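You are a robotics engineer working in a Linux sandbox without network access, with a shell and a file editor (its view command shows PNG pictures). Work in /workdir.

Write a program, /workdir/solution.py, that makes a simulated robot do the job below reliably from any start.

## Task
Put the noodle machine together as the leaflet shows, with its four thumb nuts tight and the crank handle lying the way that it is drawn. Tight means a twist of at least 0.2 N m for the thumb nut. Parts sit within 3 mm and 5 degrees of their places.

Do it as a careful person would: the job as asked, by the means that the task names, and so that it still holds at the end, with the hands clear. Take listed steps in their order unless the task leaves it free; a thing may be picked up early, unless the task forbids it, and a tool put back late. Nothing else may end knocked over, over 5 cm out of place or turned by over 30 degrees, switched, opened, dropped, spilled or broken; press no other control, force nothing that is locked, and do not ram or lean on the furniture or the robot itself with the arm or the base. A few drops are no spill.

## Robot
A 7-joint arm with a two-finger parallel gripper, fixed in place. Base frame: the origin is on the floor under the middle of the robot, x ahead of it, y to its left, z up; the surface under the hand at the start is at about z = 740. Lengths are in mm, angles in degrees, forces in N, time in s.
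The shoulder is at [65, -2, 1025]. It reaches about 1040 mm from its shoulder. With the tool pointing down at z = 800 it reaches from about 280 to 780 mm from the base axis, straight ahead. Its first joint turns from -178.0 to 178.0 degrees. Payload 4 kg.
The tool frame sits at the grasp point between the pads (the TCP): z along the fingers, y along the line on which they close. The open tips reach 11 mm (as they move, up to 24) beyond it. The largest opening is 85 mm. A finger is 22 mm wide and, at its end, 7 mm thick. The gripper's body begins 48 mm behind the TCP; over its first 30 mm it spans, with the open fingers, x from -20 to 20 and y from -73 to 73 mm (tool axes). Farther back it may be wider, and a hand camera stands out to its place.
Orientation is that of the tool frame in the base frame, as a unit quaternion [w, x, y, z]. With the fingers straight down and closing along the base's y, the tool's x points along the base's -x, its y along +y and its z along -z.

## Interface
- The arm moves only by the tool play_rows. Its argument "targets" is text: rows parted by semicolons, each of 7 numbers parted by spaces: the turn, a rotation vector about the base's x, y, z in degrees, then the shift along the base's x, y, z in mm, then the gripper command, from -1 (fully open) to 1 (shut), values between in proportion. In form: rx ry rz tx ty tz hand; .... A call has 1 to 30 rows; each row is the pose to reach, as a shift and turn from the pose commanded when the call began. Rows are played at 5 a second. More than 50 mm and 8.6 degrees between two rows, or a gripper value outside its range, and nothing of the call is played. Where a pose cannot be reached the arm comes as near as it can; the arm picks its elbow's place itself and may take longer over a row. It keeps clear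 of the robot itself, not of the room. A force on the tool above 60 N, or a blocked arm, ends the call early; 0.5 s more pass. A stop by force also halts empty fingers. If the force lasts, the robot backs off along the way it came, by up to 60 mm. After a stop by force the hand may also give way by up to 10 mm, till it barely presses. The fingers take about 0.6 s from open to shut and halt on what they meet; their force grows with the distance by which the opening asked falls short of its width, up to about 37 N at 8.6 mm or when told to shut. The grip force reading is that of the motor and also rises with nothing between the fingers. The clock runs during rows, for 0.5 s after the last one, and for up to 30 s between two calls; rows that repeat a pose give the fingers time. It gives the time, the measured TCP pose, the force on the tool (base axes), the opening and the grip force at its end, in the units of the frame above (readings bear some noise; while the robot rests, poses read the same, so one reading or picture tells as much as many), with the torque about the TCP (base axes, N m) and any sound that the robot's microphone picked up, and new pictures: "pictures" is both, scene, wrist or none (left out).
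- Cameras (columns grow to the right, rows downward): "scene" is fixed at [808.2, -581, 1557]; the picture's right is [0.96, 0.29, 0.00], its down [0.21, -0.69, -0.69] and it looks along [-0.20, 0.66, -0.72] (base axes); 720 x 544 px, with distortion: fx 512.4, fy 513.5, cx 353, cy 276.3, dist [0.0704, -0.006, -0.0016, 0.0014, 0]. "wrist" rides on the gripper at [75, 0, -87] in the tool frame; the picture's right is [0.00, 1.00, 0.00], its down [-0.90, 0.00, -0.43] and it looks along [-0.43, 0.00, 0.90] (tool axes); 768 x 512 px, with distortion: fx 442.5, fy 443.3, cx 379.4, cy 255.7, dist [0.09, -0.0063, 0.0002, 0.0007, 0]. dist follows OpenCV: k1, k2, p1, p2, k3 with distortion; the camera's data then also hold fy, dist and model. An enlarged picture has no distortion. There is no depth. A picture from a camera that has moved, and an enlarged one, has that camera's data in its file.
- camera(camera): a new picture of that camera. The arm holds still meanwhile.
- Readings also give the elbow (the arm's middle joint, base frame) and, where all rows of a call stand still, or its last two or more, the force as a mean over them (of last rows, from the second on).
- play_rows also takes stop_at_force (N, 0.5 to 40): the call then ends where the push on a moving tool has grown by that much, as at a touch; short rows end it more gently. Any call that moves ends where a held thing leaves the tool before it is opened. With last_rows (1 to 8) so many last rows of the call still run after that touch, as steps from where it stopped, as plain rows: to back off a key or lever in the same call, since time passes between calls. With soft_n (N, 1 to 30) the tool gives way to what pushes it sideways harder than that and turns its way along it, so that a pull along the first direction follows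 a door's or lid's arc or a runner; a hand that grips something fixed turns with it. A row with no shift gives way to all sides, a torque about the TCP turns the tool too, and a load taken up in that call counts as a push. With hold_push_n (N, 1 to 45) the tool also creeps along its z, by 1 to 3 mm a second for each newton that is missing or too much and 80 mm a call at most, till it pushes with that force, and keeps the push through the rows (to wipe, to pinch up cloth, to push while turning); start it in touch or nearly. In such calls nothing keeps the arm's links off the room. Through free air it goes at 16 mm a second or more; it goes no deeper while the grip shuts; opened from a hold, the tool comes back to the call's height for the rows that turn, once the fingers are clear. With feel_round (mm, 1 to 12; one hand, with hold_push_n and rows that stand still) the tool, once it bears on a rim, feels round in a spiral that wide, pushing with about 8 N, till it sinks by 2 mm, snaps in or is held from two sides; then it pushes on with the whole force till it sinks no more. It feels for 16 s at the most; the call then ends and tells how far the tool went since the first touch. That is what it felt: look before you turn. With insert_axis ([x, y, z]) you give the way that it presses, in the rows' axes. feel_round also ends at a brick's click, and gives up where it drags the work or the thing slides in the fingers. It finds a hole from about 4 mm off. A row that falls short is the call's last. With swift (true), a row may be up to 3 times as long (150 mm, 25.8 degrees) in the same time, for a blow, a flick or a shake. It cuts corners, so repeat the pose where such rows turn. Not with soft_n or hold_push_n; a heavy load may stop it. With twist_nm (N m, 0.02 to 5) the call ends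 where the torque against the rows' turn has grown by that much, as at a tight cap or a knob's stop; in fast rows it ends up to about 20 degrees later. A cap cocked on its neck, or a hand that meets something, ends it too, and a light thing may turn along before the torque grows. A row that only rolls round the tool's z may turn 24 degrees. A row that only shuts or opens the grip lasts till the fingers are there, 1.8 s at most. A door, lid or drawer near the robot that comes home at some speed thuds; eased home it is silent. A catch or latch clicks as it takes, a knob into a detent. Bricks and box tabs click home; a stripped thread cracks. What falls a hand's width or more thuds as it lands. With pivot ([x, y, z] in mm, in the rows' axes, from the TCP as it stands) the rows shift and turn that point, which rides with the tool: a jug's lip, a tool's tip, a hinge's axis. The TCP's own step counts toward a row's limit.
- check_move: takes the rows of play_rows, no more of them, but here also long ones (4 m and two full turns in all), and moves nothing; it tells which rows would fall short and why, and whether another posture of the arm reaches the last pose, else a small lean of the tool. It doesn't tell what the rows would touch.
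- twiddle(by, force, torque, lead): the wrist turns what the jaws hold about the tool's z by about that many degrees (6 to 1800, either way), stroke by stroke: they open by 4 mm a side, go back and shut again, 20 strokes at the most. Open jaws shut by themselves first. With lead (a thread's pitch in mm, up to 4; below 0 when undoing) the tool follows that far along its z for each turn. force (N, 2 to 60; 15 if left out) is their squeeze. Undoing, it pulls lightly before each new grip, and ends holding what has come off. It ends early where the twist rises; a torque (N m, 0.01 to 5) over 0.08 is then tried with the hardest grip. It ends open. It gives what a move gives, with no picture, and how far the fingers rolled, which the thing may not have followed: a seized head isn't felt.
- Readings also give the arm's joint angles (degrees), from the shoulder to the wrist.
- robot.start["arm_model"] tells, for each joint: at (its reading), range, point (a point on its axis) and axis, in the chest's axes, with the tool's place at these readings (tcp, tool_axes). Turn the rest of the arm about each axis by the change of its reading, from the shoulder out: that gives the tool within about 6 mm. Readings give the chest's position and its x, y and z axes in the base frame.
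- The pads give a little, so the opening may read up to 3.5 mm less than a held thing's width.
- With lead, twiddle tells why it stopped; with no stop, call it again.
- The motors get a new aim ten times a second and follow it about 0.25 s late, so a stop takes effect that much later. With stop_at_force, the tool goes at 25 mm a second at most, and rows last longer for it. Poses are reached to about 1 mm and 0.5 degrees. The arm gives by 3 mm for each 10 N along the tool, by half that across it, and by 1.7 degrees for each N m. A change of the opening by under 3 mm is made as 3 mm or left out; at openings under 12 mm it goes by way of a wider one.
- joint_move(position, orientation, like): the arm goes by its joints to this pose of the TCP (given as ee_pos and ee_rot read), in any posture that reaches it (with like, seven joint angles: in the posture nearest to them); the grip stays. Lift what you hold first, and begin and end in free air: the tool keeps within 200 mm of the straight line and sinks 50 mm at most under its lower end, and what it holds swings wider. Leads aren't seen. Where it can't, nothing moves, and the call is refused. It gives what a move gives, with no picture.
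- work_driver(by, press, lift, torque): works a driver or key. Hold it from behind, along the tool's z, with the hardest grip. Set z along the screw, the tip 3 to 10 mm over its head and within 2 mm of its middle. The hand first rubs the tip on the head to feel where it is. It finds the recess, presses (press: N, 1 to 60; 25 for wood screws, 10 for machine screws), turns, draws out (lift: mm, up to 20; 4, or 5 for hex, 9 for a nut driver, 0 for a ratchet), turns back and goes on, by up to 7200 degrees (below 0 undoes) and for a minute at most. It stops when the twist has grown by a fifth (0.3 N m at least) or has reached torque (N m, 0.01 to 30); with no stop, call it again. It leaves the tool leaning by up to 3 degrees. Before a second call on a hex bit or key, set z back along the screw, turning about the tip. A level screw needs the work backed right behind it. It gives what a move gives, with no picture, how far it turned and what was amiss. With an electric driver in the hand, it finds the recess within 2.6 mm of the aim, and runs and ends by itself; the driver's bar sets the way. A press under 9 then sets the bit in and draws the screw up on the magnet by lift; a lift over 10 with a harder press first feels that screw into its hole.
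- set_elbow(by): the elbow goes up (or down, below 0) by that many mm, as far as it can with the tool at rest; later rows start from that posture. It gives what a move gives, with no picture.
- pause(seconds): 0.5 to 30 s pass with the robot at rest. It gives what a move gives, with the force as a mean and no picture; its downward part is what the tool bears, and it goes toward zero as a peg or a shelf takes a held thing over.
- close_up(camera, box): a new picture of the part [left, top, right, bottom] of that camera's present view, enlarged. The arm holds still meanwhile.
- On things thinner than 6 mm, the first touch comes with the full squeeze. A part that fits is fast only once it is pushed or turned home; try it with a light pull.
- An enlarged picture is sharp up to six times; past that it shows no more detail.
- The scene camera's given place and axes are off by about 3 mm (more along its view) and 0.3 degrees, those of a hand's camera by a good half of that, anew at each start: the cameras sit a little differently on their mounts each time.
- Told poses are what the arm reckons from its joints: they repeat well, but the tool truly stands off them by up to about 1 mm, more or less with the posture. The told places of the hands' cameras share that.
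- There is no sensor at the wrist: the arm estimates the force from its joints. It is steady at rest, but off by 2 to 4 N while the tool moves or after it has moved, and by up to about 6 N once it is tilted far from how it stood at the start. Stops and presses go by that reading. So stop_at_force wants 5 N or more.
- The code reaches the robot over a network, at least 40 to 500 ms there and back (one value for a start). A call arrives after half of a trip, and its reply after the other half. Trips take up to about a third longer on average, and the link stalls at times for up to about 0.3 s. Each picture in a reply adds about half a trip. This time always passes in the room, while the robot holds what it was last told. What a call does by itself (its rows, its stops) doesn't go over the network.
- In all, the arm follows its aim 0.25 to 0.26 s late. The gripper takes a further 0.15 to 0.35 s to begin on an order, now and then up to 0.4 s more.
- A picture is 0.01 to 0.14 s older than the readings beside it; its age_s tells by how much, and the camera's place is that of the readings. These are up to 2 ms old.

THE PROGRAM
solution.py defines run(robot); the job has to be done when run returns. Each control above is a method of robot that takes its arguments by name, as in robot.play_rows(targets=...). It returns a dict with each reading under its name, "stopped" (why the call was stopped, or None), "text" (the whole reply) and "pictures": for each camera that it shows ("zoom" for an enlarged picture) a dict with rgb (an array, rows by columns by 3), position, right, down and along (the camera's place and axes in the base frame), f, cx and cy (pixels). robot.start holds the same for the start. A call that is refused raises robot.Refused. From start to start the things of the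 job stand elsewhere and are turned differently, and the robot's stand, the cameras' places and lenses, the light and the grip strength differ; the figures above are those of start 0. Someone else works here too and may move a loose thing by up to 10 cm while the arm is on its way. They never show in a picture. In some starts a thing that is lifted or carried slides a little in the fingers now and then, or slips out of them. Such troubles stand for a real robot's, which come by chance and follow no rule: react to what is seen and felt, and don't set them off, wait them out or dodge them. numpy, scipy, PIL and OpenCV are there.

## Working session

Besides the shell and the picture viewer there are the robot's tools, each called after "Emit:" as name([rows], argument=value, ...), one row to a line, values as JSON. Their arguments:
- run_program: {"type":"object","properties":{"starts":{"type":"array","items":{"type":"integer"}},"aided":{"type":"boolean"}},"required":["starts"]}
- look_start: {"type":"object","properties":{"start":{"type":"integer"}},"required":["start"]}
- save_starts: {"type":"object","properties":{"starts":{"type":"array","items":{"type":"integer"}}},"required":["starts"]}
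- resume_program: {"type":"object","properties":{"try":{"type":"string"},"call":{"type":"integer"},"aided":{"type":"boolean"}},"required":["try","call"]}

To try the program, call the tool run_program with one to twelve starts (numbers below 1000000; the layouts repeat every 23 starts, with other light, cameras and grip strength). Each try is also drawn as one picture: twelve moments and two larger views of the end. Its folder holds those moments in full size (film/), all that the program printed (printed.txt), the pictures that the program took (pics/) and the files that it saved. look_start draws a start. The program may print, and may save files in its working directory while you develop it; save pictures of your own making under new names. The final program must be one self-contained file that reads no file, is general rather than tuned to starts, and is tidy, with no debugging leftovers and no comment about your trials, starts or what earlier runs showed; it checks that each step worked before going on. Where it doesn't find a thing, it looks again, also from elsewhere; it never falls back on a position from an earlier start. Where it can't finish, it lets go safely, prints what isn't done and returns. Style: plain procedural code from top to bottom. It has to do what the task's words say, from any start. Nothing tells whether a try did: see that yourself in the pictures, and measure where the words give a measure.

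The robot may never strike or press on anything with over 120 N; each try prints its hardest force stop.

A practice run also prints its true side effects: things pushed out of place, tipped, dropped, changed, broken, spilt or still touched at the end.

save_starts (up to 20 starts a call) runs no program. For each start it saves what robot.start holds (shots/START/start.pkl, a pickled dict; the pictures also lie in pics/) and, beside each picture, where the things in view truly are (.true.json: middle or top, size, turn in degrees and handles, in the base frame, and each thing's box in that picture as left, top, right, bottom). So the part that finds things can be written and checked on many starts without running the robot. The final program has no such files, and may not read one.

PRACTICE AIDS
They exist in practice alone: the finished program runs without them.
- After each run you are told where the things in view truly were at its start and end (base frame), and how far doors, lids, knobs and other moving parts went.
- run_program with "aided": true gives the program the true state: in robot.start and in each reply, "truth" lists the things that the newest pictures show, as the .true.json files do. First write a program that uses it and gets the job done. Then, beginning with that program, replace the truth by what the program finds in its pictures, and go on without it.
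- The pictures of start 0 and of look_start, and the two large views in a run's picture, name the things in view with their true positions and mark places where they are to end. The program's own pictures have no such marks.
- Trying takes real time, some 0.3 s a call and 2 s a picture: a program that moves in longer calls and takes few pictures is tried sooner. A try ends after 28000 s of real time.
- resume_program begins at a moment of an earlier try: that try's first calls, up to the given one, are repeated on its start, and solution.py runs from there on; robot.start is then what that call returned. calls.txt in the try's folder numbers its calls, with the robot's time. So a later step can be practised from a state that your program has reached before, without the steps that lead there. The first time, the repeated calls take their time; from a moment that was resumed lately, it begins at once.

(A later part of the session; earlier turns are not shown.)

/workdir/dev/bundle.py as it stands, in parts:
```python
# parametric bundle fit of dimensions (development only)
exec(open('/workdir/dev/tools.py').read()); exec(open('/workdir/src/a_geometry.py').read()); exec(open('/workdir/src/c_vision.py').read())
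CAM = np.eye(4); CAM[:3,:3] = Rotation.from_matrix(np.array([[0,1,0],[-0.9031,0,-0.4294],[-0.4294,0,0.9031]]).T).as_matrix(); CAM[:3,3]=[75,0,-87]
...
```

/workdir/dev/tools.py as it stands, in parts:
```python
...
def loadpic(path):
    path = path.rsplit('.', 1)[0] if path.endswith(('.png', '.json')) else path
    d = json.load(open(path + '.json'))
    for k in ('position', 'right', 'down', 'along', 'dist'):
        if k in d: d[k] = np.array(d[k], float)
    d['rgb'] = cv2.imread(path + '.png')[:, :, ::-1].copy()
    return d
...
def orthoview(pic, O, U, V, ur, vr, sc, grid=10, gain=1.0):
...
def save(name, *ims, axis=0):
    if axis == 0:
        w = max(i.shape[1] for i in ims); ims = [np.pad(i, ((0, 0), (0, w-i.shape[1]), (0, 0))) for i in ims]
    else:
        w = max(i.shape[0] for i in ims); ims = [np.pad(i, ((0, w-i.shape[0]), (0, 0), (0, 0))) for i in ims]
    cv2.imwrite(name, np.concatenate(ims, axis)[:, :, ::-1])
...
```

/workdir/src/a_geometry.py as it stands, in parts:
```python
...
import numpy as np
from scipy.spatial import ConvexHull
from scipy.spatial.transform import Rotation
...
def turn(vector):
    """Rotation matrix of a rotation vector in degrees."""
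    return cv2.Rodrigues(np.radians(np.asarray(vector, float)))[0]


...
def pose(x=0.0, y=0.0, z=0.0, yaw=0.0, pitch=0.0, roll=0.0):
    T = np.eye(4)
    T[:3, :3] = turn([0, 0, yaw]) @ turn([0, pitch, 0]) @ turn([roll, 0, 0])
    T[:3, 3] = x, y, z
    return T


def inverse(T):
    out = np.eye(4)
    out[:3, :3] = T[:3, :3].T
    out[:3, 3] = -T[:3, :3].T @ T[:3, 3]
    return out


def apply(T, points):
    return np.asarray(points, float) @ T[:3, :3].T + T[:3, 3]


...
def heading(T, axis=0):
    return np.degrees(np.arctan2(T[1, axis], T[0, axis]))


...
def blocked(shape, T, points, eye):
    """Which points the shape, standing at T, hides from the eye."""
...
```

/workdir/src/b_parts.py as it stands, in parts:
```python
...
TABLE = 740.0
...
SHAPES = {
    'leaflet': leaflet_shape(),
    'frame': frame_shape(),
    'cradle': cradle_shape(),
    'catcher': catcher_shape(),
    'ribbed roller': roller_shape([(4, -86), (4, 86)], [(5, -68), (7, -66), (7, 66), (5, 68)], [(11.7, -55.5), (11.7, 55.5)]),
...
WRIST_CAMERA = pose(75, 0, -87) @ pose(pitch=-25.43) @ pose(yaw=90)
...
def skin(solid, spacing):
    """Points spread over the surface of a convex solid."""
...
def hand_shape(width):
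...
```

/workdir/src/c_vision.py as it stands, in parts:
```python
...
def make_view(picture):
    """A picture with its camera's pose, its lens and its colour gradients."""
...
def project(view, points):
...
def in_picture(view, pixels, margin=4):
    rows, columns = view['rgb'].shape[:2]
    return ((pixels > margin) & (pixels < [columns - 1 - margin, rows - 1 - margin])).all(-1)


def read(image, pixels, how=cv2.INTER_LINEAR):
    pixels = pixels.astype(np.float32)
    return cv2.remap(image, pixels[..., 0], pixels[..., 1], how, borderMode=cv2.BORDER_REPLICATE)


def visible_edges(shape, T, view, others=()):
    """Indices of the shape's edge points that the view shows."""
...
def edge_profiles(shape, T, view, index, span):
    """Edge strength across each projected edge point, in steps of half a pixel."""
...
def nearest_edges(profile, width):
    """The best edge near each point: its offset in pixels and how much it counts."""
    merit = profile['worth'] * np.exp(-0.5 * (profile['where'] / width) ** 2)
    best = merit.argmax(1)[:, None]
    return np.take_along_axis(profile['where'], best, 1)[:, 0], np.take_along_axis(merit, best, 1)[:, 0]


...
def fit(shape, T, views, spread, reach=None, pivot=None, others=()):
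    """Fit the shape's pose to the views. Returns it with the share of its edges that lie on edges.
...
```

```bash
cd /workdir && cat dev/mont.py; ls runs/008_start0/pics; python3 dev/mont.py /tmp/m.png 3 0.85 runs/008_start0/pics/00[1-6]_wrist.png; nproc; free -g; cat shots/0/pics/*scene*.true.json | head -c 3000
```

```text
import sys
from PIL import Image
out=sys.argv[1]; cols=int(sys.argv[2]); sc=float(sys.argv[3]); fs=sys.argv[4:]
ims=[Image.open(f).convert('RGB') for f in fs]
w=int(max(i.size[0] for i in ims)*sc); h=int(max(i.size[1] for i in ims)*sc)
rows=(len(ims)+cols-1)//cols
W=Image.new('RGB',(w*cols,h*rows))
for j,im in enumerate(ims):
    W.paste(im.resize((int(im.size[0]*sc),int(im.size[1]*sc)),Image.LANCZOS),((j%cols)*w,(j//cols)*h))
W.save(out)
000_scene.json
000_scene.png
000_wrist.json
000_wrist.png
001_wrist.json
001_wrist.png
002_wrist.json
002_wrist.png
004_wrist.json
004_wrist.png
005_wrist.json
005_wrist.png
007_wrist.json
007_wrist.png
008_wrist.json
008_wrist.png
2
               total        used        free      shared  buff/cache   available
Mem:               3           0           3           0           0           3
Swap:              0           0           0
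{"time_s": 0.0, "things": [{"name": "noodle machine frame", "centre": [579.0, 223.0, 806.0], "size": [235.0, 238.0, 133.0], "yaw": -44.0, "tilt": 0, "foot_top_z": [740.0, 873.0], "box": [290, 183, 432, 311]}, {"name": "bearing block", "centre": [364.0, 197.0, 759.0], "size": [22.0, 34.0, 39.0], "yaw": -43.0, "tilt": 0, "foot_top_z": [740.0, 779.0], "box": [256, 229, 276, 251]}, {"name": "bearing block", "centre": [614.0, -15.0, 759.0], "size": [22.0, 34.0, 39.0], "yaw": -134.0, "tilt": 0, "foot_top_z": [740.0, 779.0], "box": [332, 323, 351, 351]}, {"name": "bearing block", "centre": [733.0, 114.0, 759.0], "size": [22.0, 34.0, 39.0], "yaw": 13.0, "tilt": 0, "foot_top_z": [740.0, 779.0], "box": [410, 289, 423, 315]}, {"name": "bearing block", "centre": [683.0, -116.0, 759.0], "size": [22.0, 34.0, 39.0], "yaw": -151.0, "tilt": 0, "foot_top_z": [740.0, 779.0], "box": [354, 375, 370, 405]}, {"name": "smooth roller", "centre": [290.0, 309.0, 764.0], "size": [38.0, 38.0, 188.0], "yaw": 43.0, "tilt": 90, "foot_top_z": [745.0, 783.0], "box": [242, 181, 276, 233]}, {"name": "ribbed roller", "centre": [388.0, 401.0, 762.0], "size": [24.0, 24.0, 172.0], "yaw": -138.0, "tilt": 90, "foot_top_z": [750.0, 774.0], "box": [294, 170, 321, 210]}, {"name": "clamp bar", "centre": [731.0, -183.0, 745.0], "size": [20.0, 72.0, 10.0], "yaw": -54.0, "tilt": 0, "foot_top_z": [740.0, 750.0], "box": [356, 423, 400, 449]}, {"name": "smooth roller", "centre": [342.0, 356.0, 764.0], "size": [38.0, 38.0, 188.0], "yaw": 43.0, "tilt": 90, "foot_top_z": [745.0, 783.0], "box": [269, 174, 304, 224]}, {"name": "ribbed roller", "centre": [429.0, 439.0, 762.0], "size": [24.0, 24.0, 172.0], "yaw": -138.0, "tilt": 90, "foot_top_z": [750.0, 774.0], "box": [313, 165, 342, 203]}, {"name": "clamp bar", "centre": [794.0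, -214.0, 745.0], "size": [20.0, 72.0, 10.0], "yaw": -28.0, "tilt": 0, "foot_top_z": [740.0, 750.0], "box": [392, 443, 431, 486]}, {"name": "noodle catcher", "centre": [824.0, -57.0, 758.0], "size": [134.0, 86.0, 36.0], "yaw": -51.0, "tilt": 0, "foot_top_z": [740.0, 776.0], "box": [408, 349, 488, 429]}, {"name": "finger guard", "centre": [607.0, 511.0, 752.0], "size": [168.0, 42.0, 24.0], "yaw": 87.0, "tilt": 0, "foot_top_z": [740.0, 764.0], "box": [384, 166, 416, 207]}, {"name": "feed chute", "centre": [881.0, 42.0, 752.0], "size": [168.0, 64.0, 24.0], "yaw": -48.0, "tilt": 0, "foot_top_z": [740.0, 764.0], "box": [446, 316, 527, 395]}, {"name": "crank handle", "centre": [694.0, 32.0, 749.0], "size": [94.0, 83.0, 18.0], "yaw": -50.0, "tilt": 0, "foot_top_z": [740.0, 758.0], "box": [367, 308, 406, 357]}, {"name": "thumb nut", "centre": [240.0, 258.0, 747.0], "size": [26.0, 26.0, 15.0], "yaw": -57.0, "tilt": 0, "foot_top_z": [740.0, 755.0], "box": [223, 212, 235, 223]}]}
```

View /tmp/m.png

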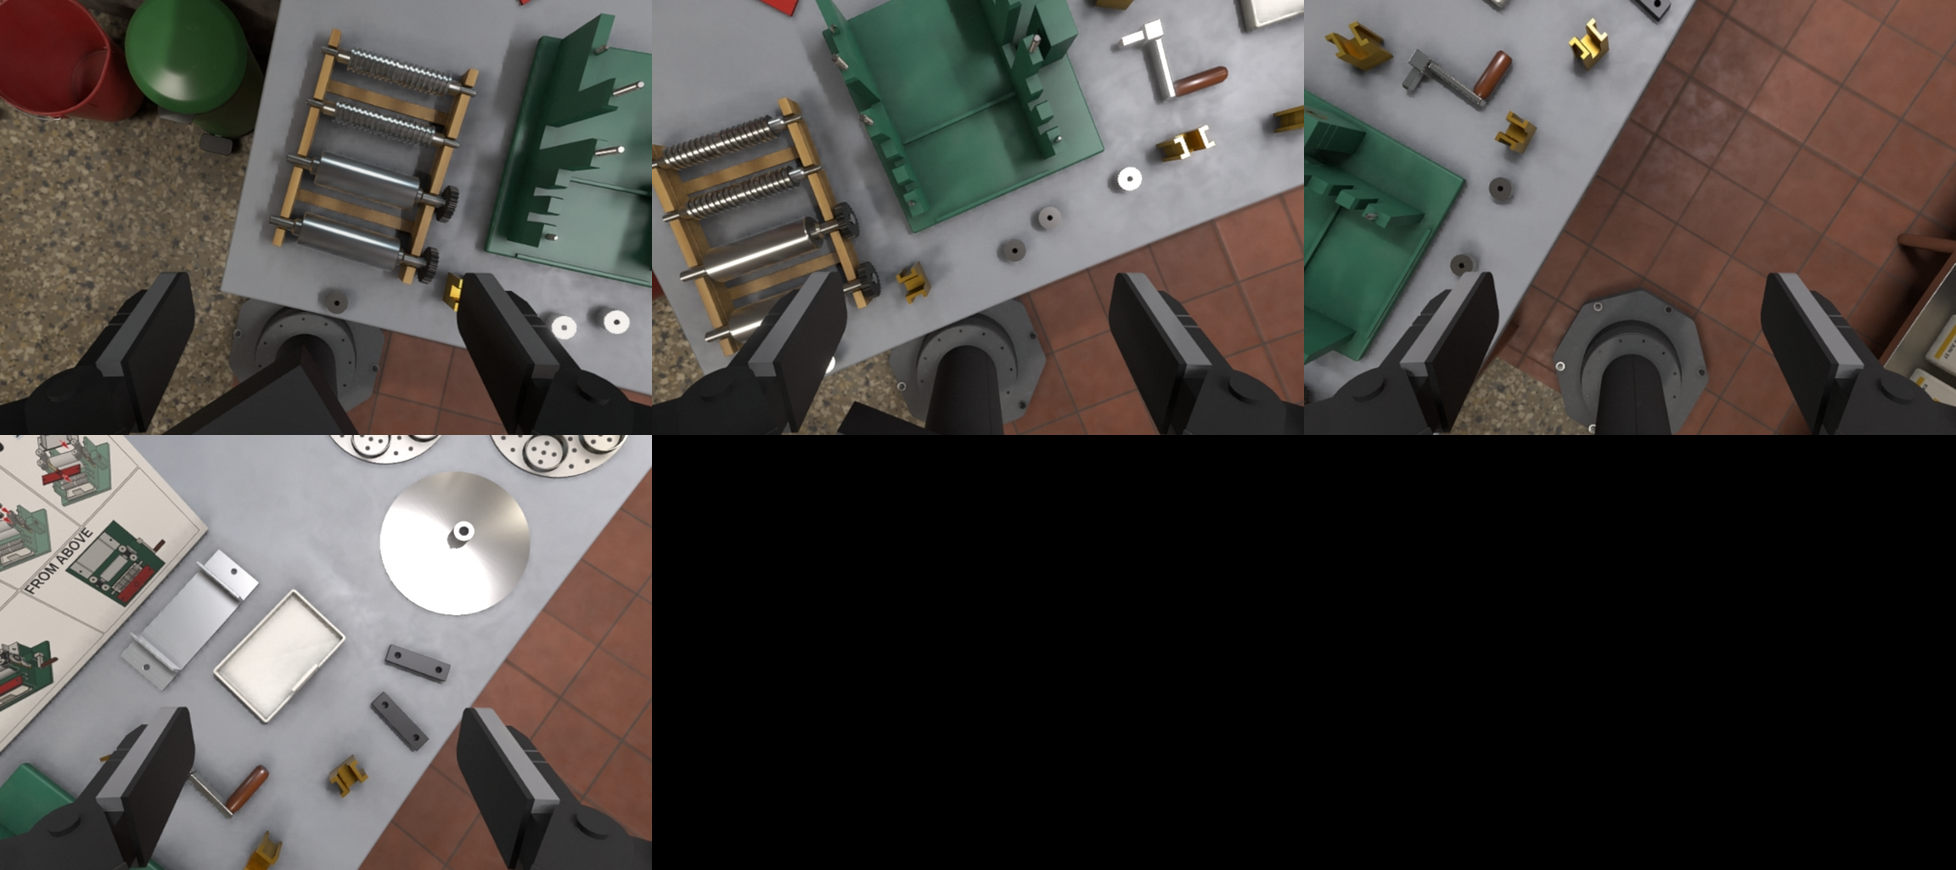

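View /workdir/start0/pics/000_scene.png

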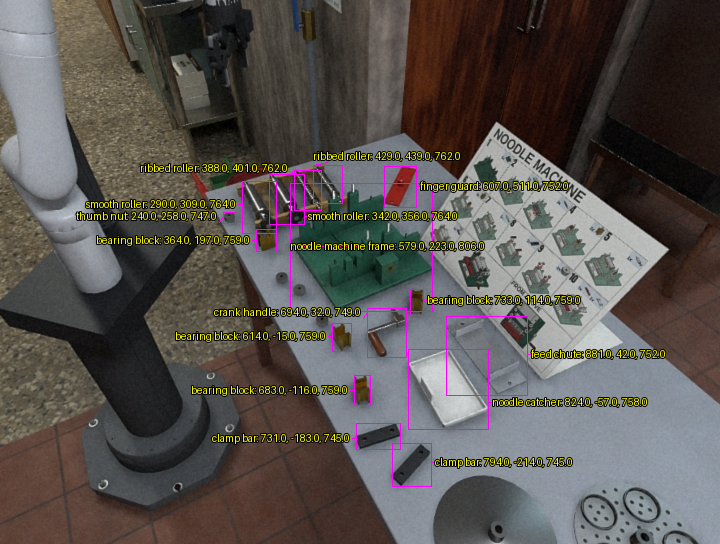

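```bash
cd /workdir && ls runs/008_start9/pics runs/008_start12/pics runs/008_start16/pics | grep png | tr '\n' ' '; python3 dev/mont.py /tmp/m.png 4 0.62 $(ls runs/008_start0/pics/00[78]_wrist.png) $(ls runs/008_start9/pics/*_wrist.png | tail -n 6); python3 dev/mont.py /tmp/m2.png 6 0.45 $(for i in $(seq 0 22); do ls shots/$i/pics/*scene.png; done)
```

```text
000_scene.png 000_wrist.png 001_wrist.png 002_wrist.png 004_wrist.png 005_wrist.png 007_wrist.png 008_wrist.png 000_scene.png 000_wrist.png 001_wrist.png 002_wrist.png 004_wrist.png 005_wrist.png 007_wrist.png 008_wrist.png 000_scene.png 000_wrist.png 001_wrist.png 002_wrist.png 004_wrist.png 005_wrist.png 007_wrist.png 008_wrist.png 
```

View /tmp/m.png

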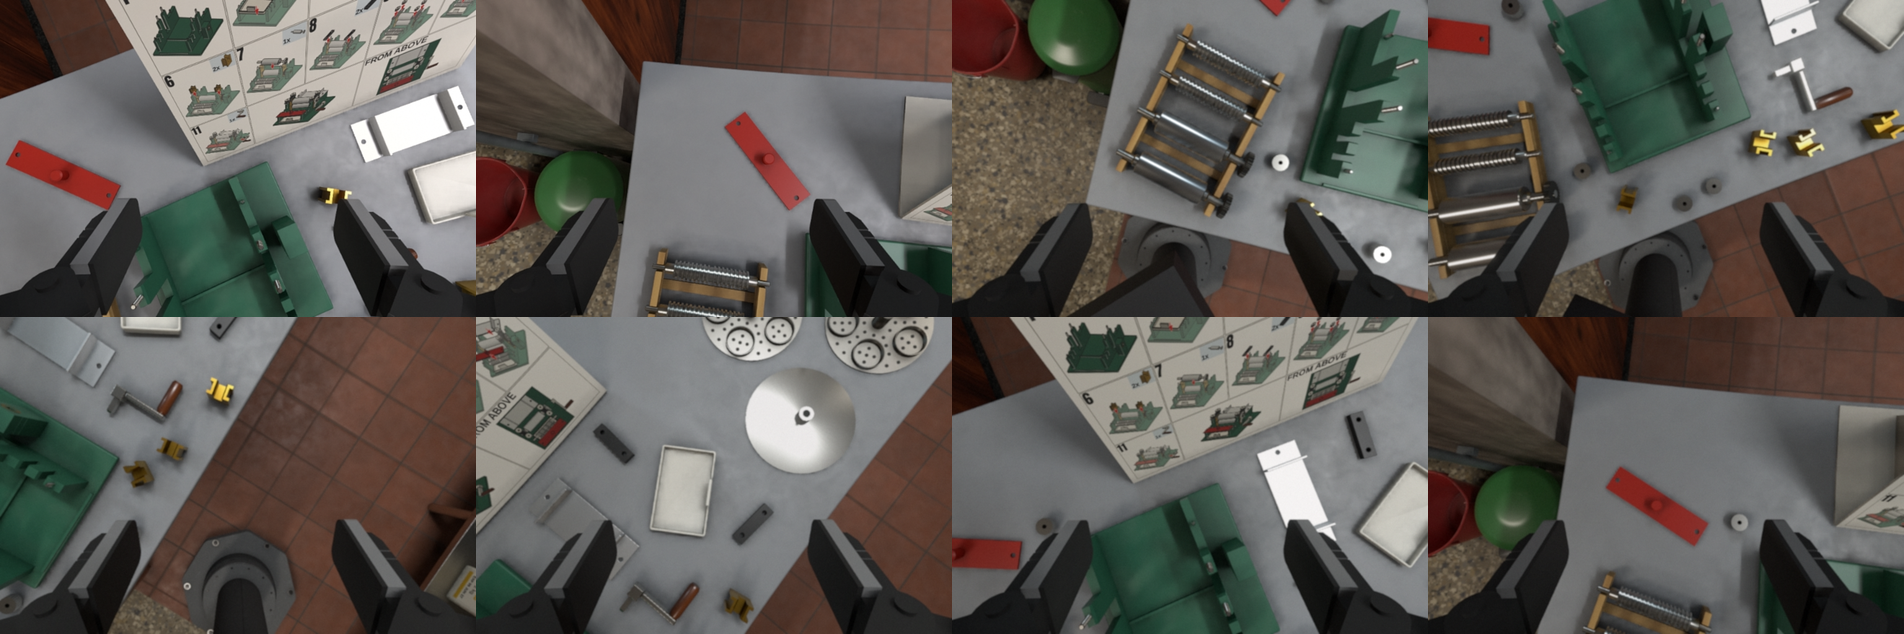

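View /tmp/m2.png

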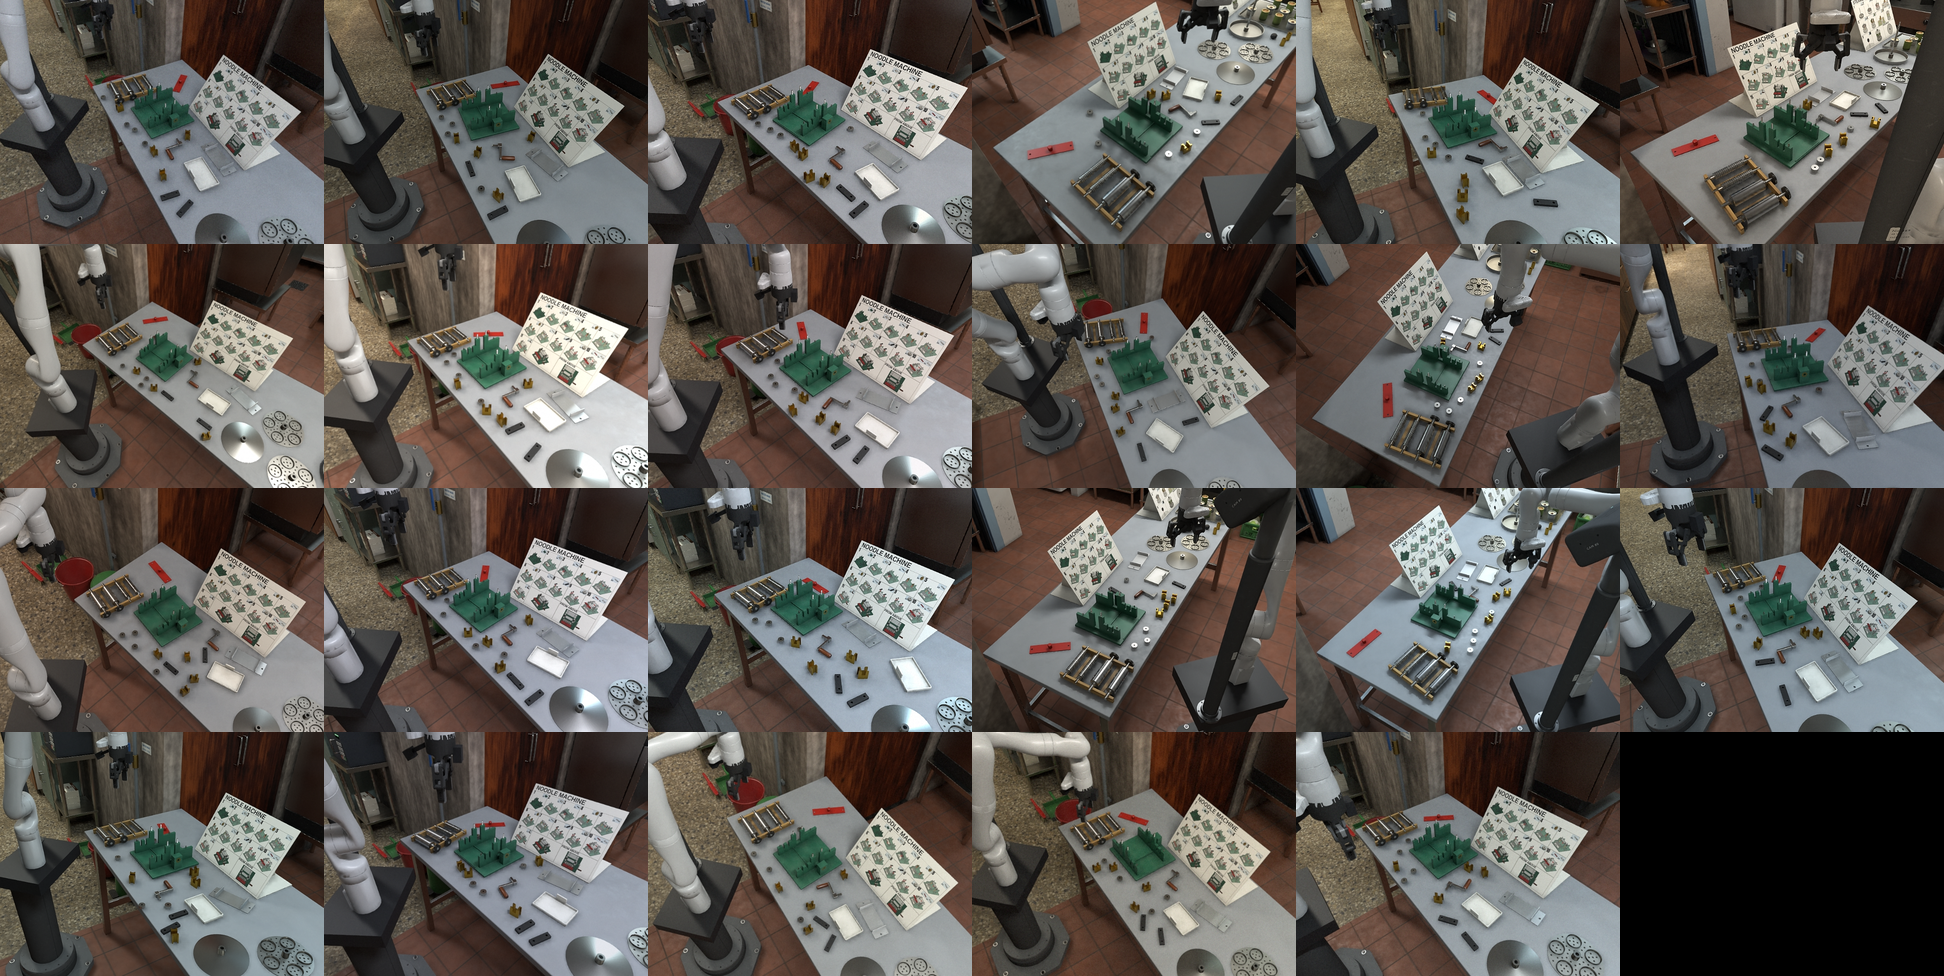

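```bash
cd /workdir && cat > /tmp/q.py <<'E'
import json,glob,pickle,numpy as np
zs=set();rows=[]
for s in range(23):
    st=pickle.load(open(f'shots/{s}/start.pkl','rb'))
    th=json.load(open(glob.glob(f'shots/{s}/pics/*scene*.true.json')[0]))['things']
    sh=np.array(st['chest position'])+[60,0,0]
    F=[t for t in th if 'frame' in t['name']][0]
    az0=np.degrees(np.arctan2(*(np.array(F['centre'])-sh)[1::-1]))
    for t in th:
        zs.add(t['foot_top_z'][0]); d=np.array(t['centre'])-sh
        rows.append((np.degrees(np.arctan2(d[1],d[0]))-az0,np.hypot(*d[:2]),t['name']))
    print(s,np.round(st['chest position']),np.round(st['ee_pos']),round(az0),np.round(st['joint angles']))
print(zs)
import matplotlib; matplotlib.use('Agg')
E
python3 /tmp/q.py 2>&1 | tail -n 28
```

```text
1 [  -0.   -0. 1025.] [ 342.  288. 1073.] 29 [ 46.  13.   0.  87.  -0.  80. 135.]
2 [   0.   -0. 1025.] [ 140.  349. 1095.] 38 [ 77.   6.   0.  91.   0.  83. 103.]
3 [  -0.   -0. 1025.] [ 441.  235. 1116.] 51 [ 20.  20. -18.  71.   6.  90. 143.]
4 [  -0.   -0. 1025.] [ 149.  435. 1053.] 36 [ 75.  19.  -5.  82.   2.  79. 100.]
5 [  -0.    0. 1025.] [ 424.  190. 1094.] 30 [  3.  16. -33.  81.   9.  85. 144.]
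6 [   0.    0. 1025.] [ 257.  381. 1062.] 30 [ 60.  17.  -3.  84.   1.  79. 117.]
7 [  -0.   -0. 1025.] [ 376.  240. 1132.] 30 [ 31.  12.  -8.  78.   2.  91. 141.]
8 [  -0.   -0. 1025.] [ 454.  279. 1028.] 32 [ 28.  25. -11.  78.   5.  77. 141.]
9 [   0.    0. 1025.] [ 430.  -20. 1131.] 25 [118. -34.  79.  84.  34. 101. 146.]
10 [   0.   -0. 1025.] [ 438.  183. 1081.] 41 [ -3.  20. -42.  81.  13.  84. 142.]
11 [   0.    0. 1025.] [ 448.  104. 1104.] 20 [-27.  22. -63.  81.  19.  89. 146.]
12 [   0.    0. 1025.] [ 113.  359. 1157.] 44 [82.  7.  1. 79. -0. 94. 99.]
13 [  -0.    0. 1025.] [ 223.  303. 1138.] 42 [ 60.   4.  -2.  85.   0.  91. 118.]
14 [   0.    0. 1025.] [ 387.  183. 1120.] 35 [  0.  11. -36.  83.   6.  88. 144.]
15 [   0.    0. 1025.] [ 450.   93. 1121.] 42 [-30.  23. -68.  78.  22.  93. 146.]
16 [  -0.   -0. 1025.] [ 447.  110. 1059.] 38 [-25.  22. -59.  88.  19.  81. 145.]
17 [   0.    0. 1025.] [ 367.   86. 1145.] 36 [118. -22.  74.  89.  21.  96. 138.]
18 [   0.   -0. 1025.] [ 426.  173. 1105.] 20 [ -6.  17. -43.  80.  12.  87. 143.]
19 [   0.    0. 1025.] [ 370.   64. 1154.] 38 [115. -23.  73.  88.  22.  99. 140.]
20 [  -0.   -0. 1025.] [ 197.  321. 1152.] 41 [ 67.   5.  -0.  82.   0.  93. 113.]
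21 [  -0.    0. 1025.] [ 419.  190. 1049.] 25 [ -1.  18. -38.  89.  11.  77. 141.]
22 [  -0.   -0. 1025.] [ 278. -253. 1131.] -8 [ -48.    3.    2.   88.   -0.   89. -130.]
{745.0, 740.0, 750.0}
Traceback (most recent call last):
  File "/tmp/q.py", line 14, in <module>
    import matplotlib; matplotlib.use('Agg')
    ^^^^^^^^^^^^^^^^^
ModuleNotFoundError: No module named 'matplotlib'
```

```bash
cd /workdir && cat > src/c_wsearch.py <<'E'


# ---------------------------------------------------------------- searching the table

CELL = 2.0
ON_TABLE = [5, 5, 0.4, 0.05, 0.05, 5]
YAW_PERIOD = {'thumb nut': 1, 'bearing block': 180, 'clamp bar': 180, 'finger guard': 180, 'feed chute': 180,
              'ribbed roller': 180, 'catcher': 180, 'cradle': 180}


def edge_directions(view):
    if 'directions' not in view:
        strength = np.sqrt(view['tensor'][..., 0] + view['tensor'][..., 2]) + 1e-6
        worth = np.maximum(strength - view['grain'], 0)
        worth /= worth + 1.0 + 2 * view['grain']
        view['directions'] = view['tensor'] * (worth / strength ** 2)[..., None]
    return view['directions']


def edge_map(views, grid, z, blockers):
    """The views' edges laid on a level plane, each as a complex number: its strength at twice its direction."""
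    total, count = np.zeros(grid.shape[:2], np.complex64), np.zeros(grid.shape[:2], np.float32)
    coarse = np.dstack([grid[2::5, 2::5], np.full(grid[2::5, 2::5].shape[:2], z)])
    for view in views:
        pixels = project(view, coarse).astype(np.float32)
        shown = in_picture(view, pixels)
        for shape, T in view['hand'] + blockers:
            shown[shown] = ~blocked(shape, T, coarse[shown], view['T'][:3, 3])
        if not shown.any():
            continue
        along_y_, along_x_ = np.gradient(pixels, axis=(0, 1))
        scale = np.median(np.linalg.norm(along_x_[shown], axis=1)) / 5
        pixels, a, b, shown = (cv2.resize(m.astype(np.float32), grid.shape[1::-1]) for m in (pixels, along_x_, along_y_, shown))
        xx, xy, yy = np.moveaxis(read(cv2.GaussianBlur(edge_directions(view), (0, 0), 0.5 * scale), pixels), 2, 0)
        aa, ab, bb = (xx * p[..., 0] * q[..., 0] + xy * (p[..., 0] * q[..., 1] + p[..., 1] * q[..., 0]) + yy * p[..., 1] * q[..., 1]
                      for p, q in ((a, a), (a, b), (b, b)))
        weight = (shown > 0.9) * min(scale, 2.0)
        total += weight * (xx + yy) * (aa - bb + 2j * ab) / (aa + bb + 1e-9)
        count += weight
    return total / np.maximum(count + 0.5, 2)


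def candidates(name, rest, views, middle, reach, blockers, count, maps):
    """Likely poses of a part that rests in the given way: the peaks of its edges' match, seen from above."""
    shape = SHAPES[name]
    points, tangent = apply(rest, shape['points']), shape['tangent'] @ rest[:3, :3].T
    up1, up2 = shape['n1'] @ rest[2, :3], shape['n2'] @ rest[2, :3]
    shown = np.where(shape['sharp'], (np.maximum(up1, up2) > 0.5) | (abs(shape['n1']).sum(1) == 0), up1 * up2 <= 0)
    shown &= (abs(tangent[:, 2]) < 0.3) & ~blocked(shape, rest, points, np.array([0, 0, 5000.0]))
    points, weight = points[shown], shape['length'][shown] / shape['length'][shown].sum()
    facing = np.arctan2(tangent[shown, 0], -tangent[shown, 1])
    levels = TABLE + 4 * np.round(points[:, 2] / 4 - 0.01) + 0.5
    size = 20 * int(np.ceil(reach / CELL / 10))
    ticks = (np.arange(size) - size // 2) * CELL
    grid = np.dstack(np.meshgrid(middle[0] + ticks, middle[1] + ticks))
    layers = [z for z in np.unique(levels) if weight[levels == z].sum() > 0.04]
    for z in layers:
        if z not in maps:
            maps[z] = fft.fft2(edge_map(views, grid, z, blockers))
    period = YAW_PERIOD.get(name, 360)
    yaws = np.linspace(0, period, int(period / np.clip(200 / np.hypot(*points[:, :2].T).max(), 2, 10)) or 1, endpoint=False)
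    best, best_yaw = np.full((size, size), -1.0), np.zeros((size, size))
    for yaw in yaws:
        cells = np.rint(points @ turn([0, 0, yaw])[:2].T / CELL).astype(int) % size
        spectrum = 0
        for z in layers:
            kernel, on = np.zeros((size, size), np.complex64), levels == z
            np.add.at(kernel, (cells[on, 1], cells[on, 0]), weight[on] * np.exp(2j * (facing[on] + np.radians(yaw))))
            spectrum = spectrum + maps[z] * fft.fft2(kernel).conj()
        match = fft.ifft2(spectrum).real
        best_yaw[match > best] = yaw
        best = np.maximum(best, match)
    rows, columns = np.nonzero(best == cv2.dilate(best, np.ones((7, 7), np.uint8)))
    order = np.argsort(-best[rows, columns])[:count]
    return [(pose(*grid[r, c], TABLE, best_yaw[r, c]) @ rest, best[r, c]) for r, c in zip(rows[order], columns[order])]
E
sed -i 's/^from scipy.spatial import ConvexHull/from scipy import fft\nfrom scipy.spatial import ConvexHull/' src/a_geometry.py
cat > dev/env.py <<'E'
import glob, time, sys
exec(open('/workdir/dev/tools.py').read())
for f in sorted(glob.glob('/workdir/src/*.py')): exec(compile(open(f).read(), f, 'exec'))
def getview(path, width=85):
    v = make_view(loadpic(path)); v['name'] = path
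    if 'scene' not in path and 'zoom' not in path: v['hand'] = [(hand_shape(width), v['T'] @ inverse(WRIST_CAMERA))]
    return v
def truth(s):
    return json.load(open(glob.glob(f'/workdir/shots/{s%23}/pics/*scene*.true.json')[0]))['things']
def draw(view, items, sc=1, gain=1.4, crop=None):
    im = np.clip(255*(view['rgb']/255)**(1/gain),0,255).astype(np.uint8)
    im = cv2.resize(im,None,fx=sc,fy=sc,interpolation=cv2.INTER_CUBIC); allp=[]
    for shape,T in items:
        idx = visible_edges(shape,T,view,[it for it in items if it[1] is not T])
        if not len(idx): continue
        pr = edge_profiles(shape,T,view,idx,3); off,m = nearest_edges(pr,1.0); allp.append(pr['pixels'])
        for p,mm in zip(pr['pixels'],m):
            q=((p+0.5)*sc-0.5)*16
            cv2.circle(im,(int(q[0]),int(q[1])),12,(0,255,255) if mm>0.25 else (255,0,0),-1,cv2.LINE_AA,4)
    if crop and allp:
        a=np.vstack(allp); lo=np.maximum(0,(a.min(0)-crop)*sc).astype(int); hi=((a.max(0)+crop)*sc).astype(int)
        im=im[lo[1]:hi[1],lo[0]:hi[0]]
    return im
E
cat > /tmp/t1.py <<'E'
exec(open('/workdir/dev/env.py').read())
for s in (0,9,12,16):
    views=[getview(p) for p in sorted(glob.glob(f'runs/008_start{s}/pics/*_wrist.png'))[1:]]
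    th=truth(s); F=[t for t in th if 'frame' in t['name']][0]['centre']
    maps={}
    print('start',s)
    for name,n in (('frame',1),('cradle',1),('catcher',1),('bearing block',4),('clamp bar',2),('thumb nut',4),('finger guard',1),('feed chute',1),('crank handle',1)):
        t=time.time()
        c=candidates(name,np.eye(4),views,F,160 if name=='frame' else 640,[],n+3,{} if name=='frame' else maps)
        out=[]
        for T,sc in c:
            m=apply(T,SHAPES[name]['middle']); d=min([np.hypot(*(m-x['centre'])[:2]) for x in th if name in x['name']] or [999])
            out.append('%.2f(%d)'%(sc,d))
        print(' ',name,*out,'%.1fs'%(time.time()-t))
E
python3 /tmp/t1.py
```

```text
start 0
  frame 0.36(2) 0.18(3) 0.18(26) 0.17(29) 0.5s
  cradle 0.28(999) 0.28(999) 0.25(999) 0.24(999) 1.4s
  catcher 0.58(2) 0.36(117) 0.35(129) 0.35(420) 0.9s
  bearing block 0.38(1) 0.35(2) 0.30(3) 0.28(3) 0.22(295) 0.22(222) 0.19(82) 0.4s
  clamp bar 0.53(1) 0.50(2) 0.34(184) 0.33(648) 0.32(292) 0.2s
  thumb nut 0.49(400) 0.49(888) 0.47(304) 0.47(252) 0.37(1) 0.36(300) 0.29(1010) 0.0s
  finger guard 0.62(2) 0.40(16) 0.33(278) 0.31(298) 0.8s
  feed chute 0.49(1) 0.29(27) 0.28(649) 0.27(34) 0.7s
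  crank handle 0.49(1) 0.27(170) 0.27(208) 0.25(147) 1.9s
start 9
  frame 0.31(2) 0.17(4) 0.16(27) 0.16(26) 0.5s
  cradle 0.26(999) 0.26(999) 0.26(999) 0.25(999) 1.4s
  catcher 0.53(5) 0.31(418) 0.30(695) 0.29(655) 0.8s
  bearing block 0.36(3) 0.34(2) 0.31(3) 0.30(2) 0.24(296) 0.20(424) 0.19(455) 0.4s
  clamp bar 0.52(4) 0.48(3) 0.35(818) 0.34(684) 0.33(160) 0.2s
  thumb nut 0.53(2) 0.49(774) 0.47(255) 0.41(380) 0.37(394) 0.37(401) 0.33(642) 0.0s
  finger guard 0.60(3) 0.40(15) 0.32(310) 0.31(310) 0.8s
  feed chute 0.44(4) 0.27(29) 0.27(571) 0.26(30) 0.6s
  crank handle 0.47(2) 0.26(212) 0.24(101) 0.22(142) 1.9s
start 12
  frame 0.33(1) 0.19(11) 0.18(2) 0.17(28) 0.4s
  cradle 0.27(999) 0.26(999) 0.25(999) 0.24(999) 1.4s
  catcher 0.56(0) 0.31(232) 0.30(241) 0.30(140) 0.8s
  bearing block 0.41(1) 0.35(1) 0.34(1) 0.30(1) 0.29(434) 0.22(412) 0.21(424) 0.4s
  clamp bar 0.51(3) 0.48(2) 0.33(58) 0.32(514) 0.32(521) 0.2s
  thumb nut 0.58(157) 0.53(84) 0.50(605) 0.50(71) 0.47(1) 0.34(746) 0.32(722) 0.0s
  finger guard 0.60(2) 0.31(321) 0.29(350) 0.29(324) 0.8s
  feed chute 0.49(1) 0.28(25) 0.26(27) 0.23(733) 0.7s
  crank handle 0.50(2) 0.30(199) 0.26(220) 0.26(197) 2.0s
start 16
  frame 0.30(1) 0.18(17) 0.17(5) 0.16(34) 0.5s
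  cradle 0.24(999) 0.23(999) 0.23(999) 0.23(999) 1.4s
  catcher 0.53(2) 0.28(248) 0.27(701) 0.27(681) 0.9s
  bearing block 0.35(1) 0.33(1) 0.32(1) 0.30(2) 0.24(437) 0.23(467) 0.21(438) 0.4s
  clamp bar 0.49(0) 0.45(0) 0.30(589) 0.30(139) 0.29(552) 0.2s
  thumb nut 0.52(197) 0.52(250) 0.51(1) 0.50(145) 0.34(435) 0.29(584) 0.27(561) 0.0s
  finger guard 0.58(3) 0.31(661) 0.30(766) 0.30(560) 0.8s
  feed chute 0.47(1) 0.28(24) 0.24(38) 0.24(684) 0.7s
  crank handle 0.39(3) 0.26(217) 0.25(221) 0.25(109) 2.0s
```

```bash
cd /workdir && cat > /tmp/t2.py <<'E'
exec(open('/workdir/dev/env.py').read())
def colour(shape,T,views):
    pts=apply(T,np.vstack([skin(s,4) for s in shape['solids']])); out=[]
    for v in views:
        p=pts[in_picture(v,project(v,pts))]
        for b,pl in [(shape,T)]+v['hand']: p=p[~blocked(b,pl,p,v['T'][:3,3])]
        if len(p): out.append(read(v['rgb'],project(v,p)[None])[0])
    c=np.vstack(out)+3
    return np.median(np.log(c[:,0]/c[:,1])),np.median(np.log(c[:,2]/c[:,1])),np.median(c[:,1])
for s in (0,12):
    views=[getview(p) for p in sorted(glob.glob(f'runs/008_start{s}/pics/*_wrist.png'))[1:]]
    th=truth(s); F=[t for t in th if 'frame' in t['name']][0]['centre']
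    maps={}
    print('start',s)
    for name,n,z in (('frame',1,0),('cradle',1,0),('smooth roller',2,24),('ribbed roller',2,22),('catcher',1,0),('bearing block',4,0),('clamp bar',2,0),('thumb nut',4,0),('finger guard',1,0),('feed chute',1,0),('crank handle',1,0)):
        t=time.time()
        c=candidates(name,pose(z=z),views,F,160 if name=='frame' else 640,[],n+2,{} if name=='frame' else maps)
        out=[]
        for T,sc in c:
            T,f=fit(SHAPES[name],T,views,ON_TABLE,[4,4,0,0,0,0 if 'nut' in name else 6])
            m=apply(T,SHAPES[name]['middle']); d=min([np.hypot(*(m-x['centre'])[:2]) for x in th if name in x['name']] or [999])
            out.append('%.2f/%.2f(%d)[%.1f %.1f %d]'%(sc,f,d,*colour(SHAPES[name],T,views)))
        print(' ',name,*out,'%.1fs'%(time.time()-t))
E
python3 /tmp/t2.py
```

```text
start 0
  frame 0.36/0.45(1)[-0.5 -0.2 80] 0.18/0.16(1)[-0.5 -0.2 88] 0.18/0.17(25)[-0.4 -0.2 79] 2.7s
  cradle 0.28/0.34(999)[0.2 -0.3 76] 0.28/0.33(999)[0.2 -0.3 79] 0.25/0.30(999)[0.2 -0.3 75] 1.9s
  smooth roller 0.24/0.12(143)[0.0 0.0 130] 0.24/0.18(28)[0.2 -0.2 85] 0.24/0.20(26)[0.2 -0.3 87] 0.24/0.18(8)[0.0 -0.0 75] 3.5s
  ribbed roller 0.39/0.31(139)[0.0 -0.1 73] 0.34/0.37(116)[0.1 -0.1 75] 0.34/0.30(57)[0.0 -0.0 74] 0.32/0.28(141)[0.0 -0.0 82] 1.8s
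  catcher 0.58/0.51(2)[0.0 -0.0 160] 0.36/0.23(118)[0.0 0.0 155] 0.35/0.24(128)[0.0 0.0 149] 1.2s
  bearing block 0.38/0.50(1)[0.1 -0.3 91] 0.35/0.45(2)[0.2 -0.3 87] 0.30/0.50(1)[0.2 -0.3 78] 0.28/0.48(2)[0.2 -0.5 77] 0.22/0.17(297)[0.0 -0.0 205] 0.22/0.17(225)[0.0 -0.1 110] 0.5s
  clamp bar 0.53/0.63(1)[0.0 0.0 113] 0.50/0.62(2)[0.0 0.0 84] 0.34/0.28(187)[0.1 -0.0 94] 0.33/0.51(645)[0.1 -0.1 77] 0.4s
  thumb nut 0.49/0.53(401)[0.0 0.0 105] 0.49/0.39(887)[0.0 -0.0 180] 0.47/0.47(305)[0.0 0.0 111] 0.47/0.53(252)[0.0 0.0 110] 0.37/0.34(1)[0.0 -0.0 85] 0.36/0.25(300)[-0.1 -0.2 125] 0.2s
  finger guard 0.62/0.68(1)[1.2 -0.1 43] 0.40/0.43(16)[0.9 -0.0 56] 0.33/0.21(282)[0.0 0.0 132] 1.1s
  feed chute 0.49/0.50(2)[0.0 0.0 158] 0.29/0.34(27)[0.0 0.0 181] 0.28/0.23(648)[0.1 -0.1 74] 1.0s
  crank handle 0.49/0.38(2)[0.1 -0.0 98] 0.27/0.21(171)[0.0 0.0 174] 0.27/0.29(209)[0.0 -0.0 200] 2.4s
start 12
  frame 0.33/0.40(1)[-0.5 -0.2 74] 0.19/0.21(10)[-0.5 -0.2 76] 0.18/0.15(3)[-0.5 -0.2 84] 2.7s
  cradle 0.27/0.30(999)[0.2 -0.3 74] 0.26/0.31(999)[0.2 -0.3 73] 0.25/0.29(999)[0.1 -0.2 72] 2.0s
  smooth roller 0.26/0.28(1)[-0.0 -0.0 64] 0.23/0.27(0)[-0.0 -0.0 66] 0.23/0.15(607)[-0.0 -0.0 135] 0.22/0.11(672)[-0.1 0.0 151] 3.6s
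  ribbed roller 0.35/0.24(137)[0.0 -0.0 70] 0.29/0.22(624)[-0.0 -0.0 170] 0.29/0.21(58)[-0.0 -0.0 71] 0.28/0.22(463)[-0.0 -0.0 168] 1.7s
  catcher 0.56/0.50(1)[-0.0 -0.0 166] 0.31/0.22(233)[-0.0 -0.0 192] 0.30/0.23(241)[-0.0 -0.0 178] 1.1s
  bearing block 0.41/0.49(1)[0.1 -0.5 95] 0.35/0.44(1)[0.1 -0.4 84] 0.34/0.44(1)[0.1 -0.3 74] 0.30/0.42(1)[0.1 -0.3 80] 0.29/0.22(432)[-0.0 -0.0 147] 0.22/0.09(407)[-0.0 -0.0 201] 0.5s
  clamp bar 0.51/0.60(2)[-0.0 0.0 67] 0.48/0.53(1)[-0.0 0.0 87] 0.33/0.24(56)[0.0 0.0 98] 0.32/0.27(514)[0.0 -0.0 75] 0.4s
  thumb nut 0.58/0.54(157)[-0.0 0.0 100] 0.53/0.49(83)[-0.0 0.0 93] 0.50/0.33(604)[-0.0 -0.0 139] 0.50/0.46(71)[-0.0 0.0 94] 0.47/0.46(1)[-0.0 0.0 104] 0.34/0.31(748)[-0.0 -0.0 141] 0.2s
  finger guard 0.60/0.62(2)[1.2 -0.1 46] 0.31/0.33(321)[0.0 -0.0 69] 0.29/0.26(350)[-0.0 -0.0 65] 1.0s
  feed chute 0.49/0.44(2)[-0.0 0.0 145] 0.28/0.31(25)[-0.0 0.0 205] 0.26/0.29(27)[-0.0 0.0 172] 0.9s
  crank handle 0.50/0.41(3)[-0.0 -0.0 93] 0.30/0.24(201)[-0.1 0.0 173] 0.26/0.28(220)[-0.0 -0.0 186] 2.4s
```

```bash
cd /workdir && cat > /tmp/t3.py <<'E'
exec(open('/workdir/dev/env.py').read())
ims=[]
for s in (0,12):
    views=[getview(p) for p in sorted(glob.glob(f'runs/008_start{s}/pics/*_wrist.png'))[1:]]
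    th=truth(s); F=[t for t in th if 'frame' in t['name']][0]['centre']
    c=candidates('cradle',pose(),views,F,640,[],4,{})
    for T,sc in c: print(T[:3,3],heading(T),sc)
    T,f=fit(SHAPES['cradle'],c[0][0],views,ON_TABLE,[4,4,0,0,0,6])
    items=[(SHAPES['cradle'],T)]
    print([ (x['name'],x['centre'],x['yaw']) for x in th if 'roller' in x['name']])
    ims.append(draw(views[0],items,2.5,crop=30))
save('/tmp/m.png',*ims,axis=1)
E
python3 /tmp/t3.py
```

```text
[359. 375. 740.] 132.0 0.2843219041824341
[367. 381. 740.] 132.0 0.2798680067062378
[339. 357. 740.] 132.0 0.2521735429763794
[315. 335. 740.] 132.0 0.24214647710323334
[('smooth roller', [290.0, 309.0, 764.0], 43.0), ('ribbed roller', [388.0, 401.0, 762.0], -138.0), ('smooth roller', [342.0, 356.0, 764.0], 43.0), ('ribbed roller', [429.0, 439.0, 762.0], -138.0)]
[272. 578. 740.] 124.0 0.2664428949356079
[264. 572. 740.] 124.0 0.26268139481544495
[286. 588. 740.] 124.0 0.2482609897851944
[218. 542. 740.] 124.0 0.24462388455867767
[('smooth roller', [187.0, 517.0, 764.0], 35.0), ('ribbed roller', [296.0, 596.0, 762.0], -146.0), ('smooth roller', [245.0, 556.0, 764.0], 35.0), ('ribbed roller', [342.0, 627.0, 762.0], -146.0)]
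```

View /tmp/m.png

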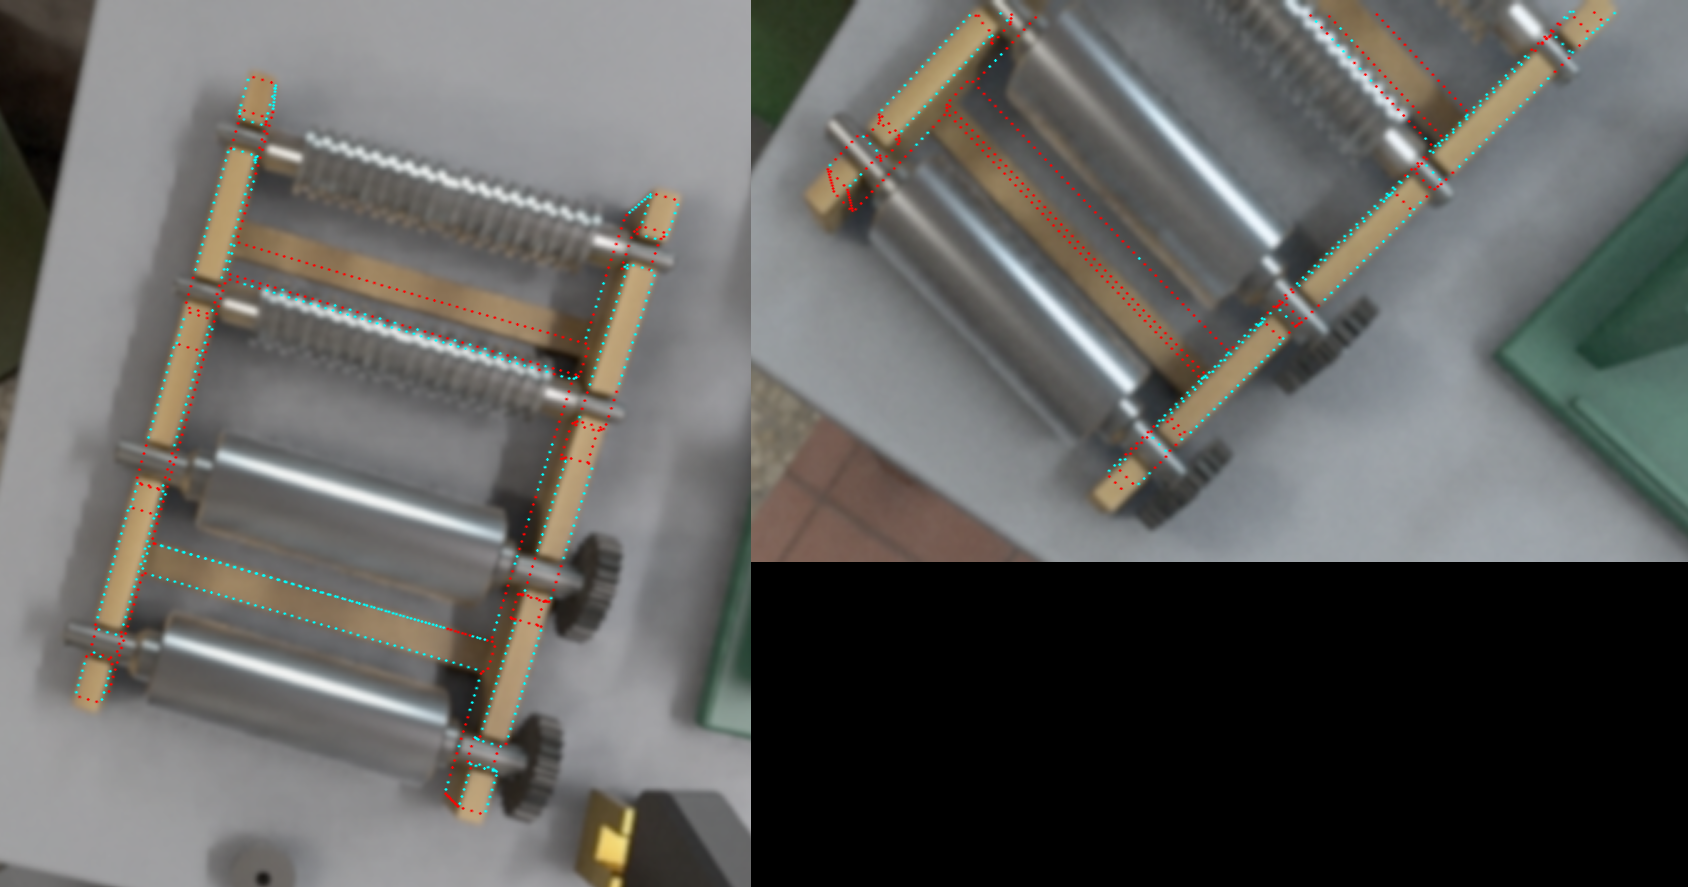

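```bash
cd /workdir && cat > /tmp/t4.py <<'E'
exec(open('/workdir/dev/env.py').read())
pic=loadpic('runs/008_start0/pics/001_wrist.png'); pic2=loadpic('runs/008_start0/pics/002_wrist.png')
T=pose(359,375,740,-47.2)
ims=[orthoview(p,T[:3,3]+[0,0,z],T[:3,0],T[:3,1],(-110,110),(-130,130),3.2) for p,z in ((pic,8),(pic,25.7))]
save('/tmp/m.png',*ims,axis=1)
E
python3 /tmp/t4.py; ls runs/006_start0/pics/*.png runs/007_start3/pics/*.png | wc -l
```

```text
112
```

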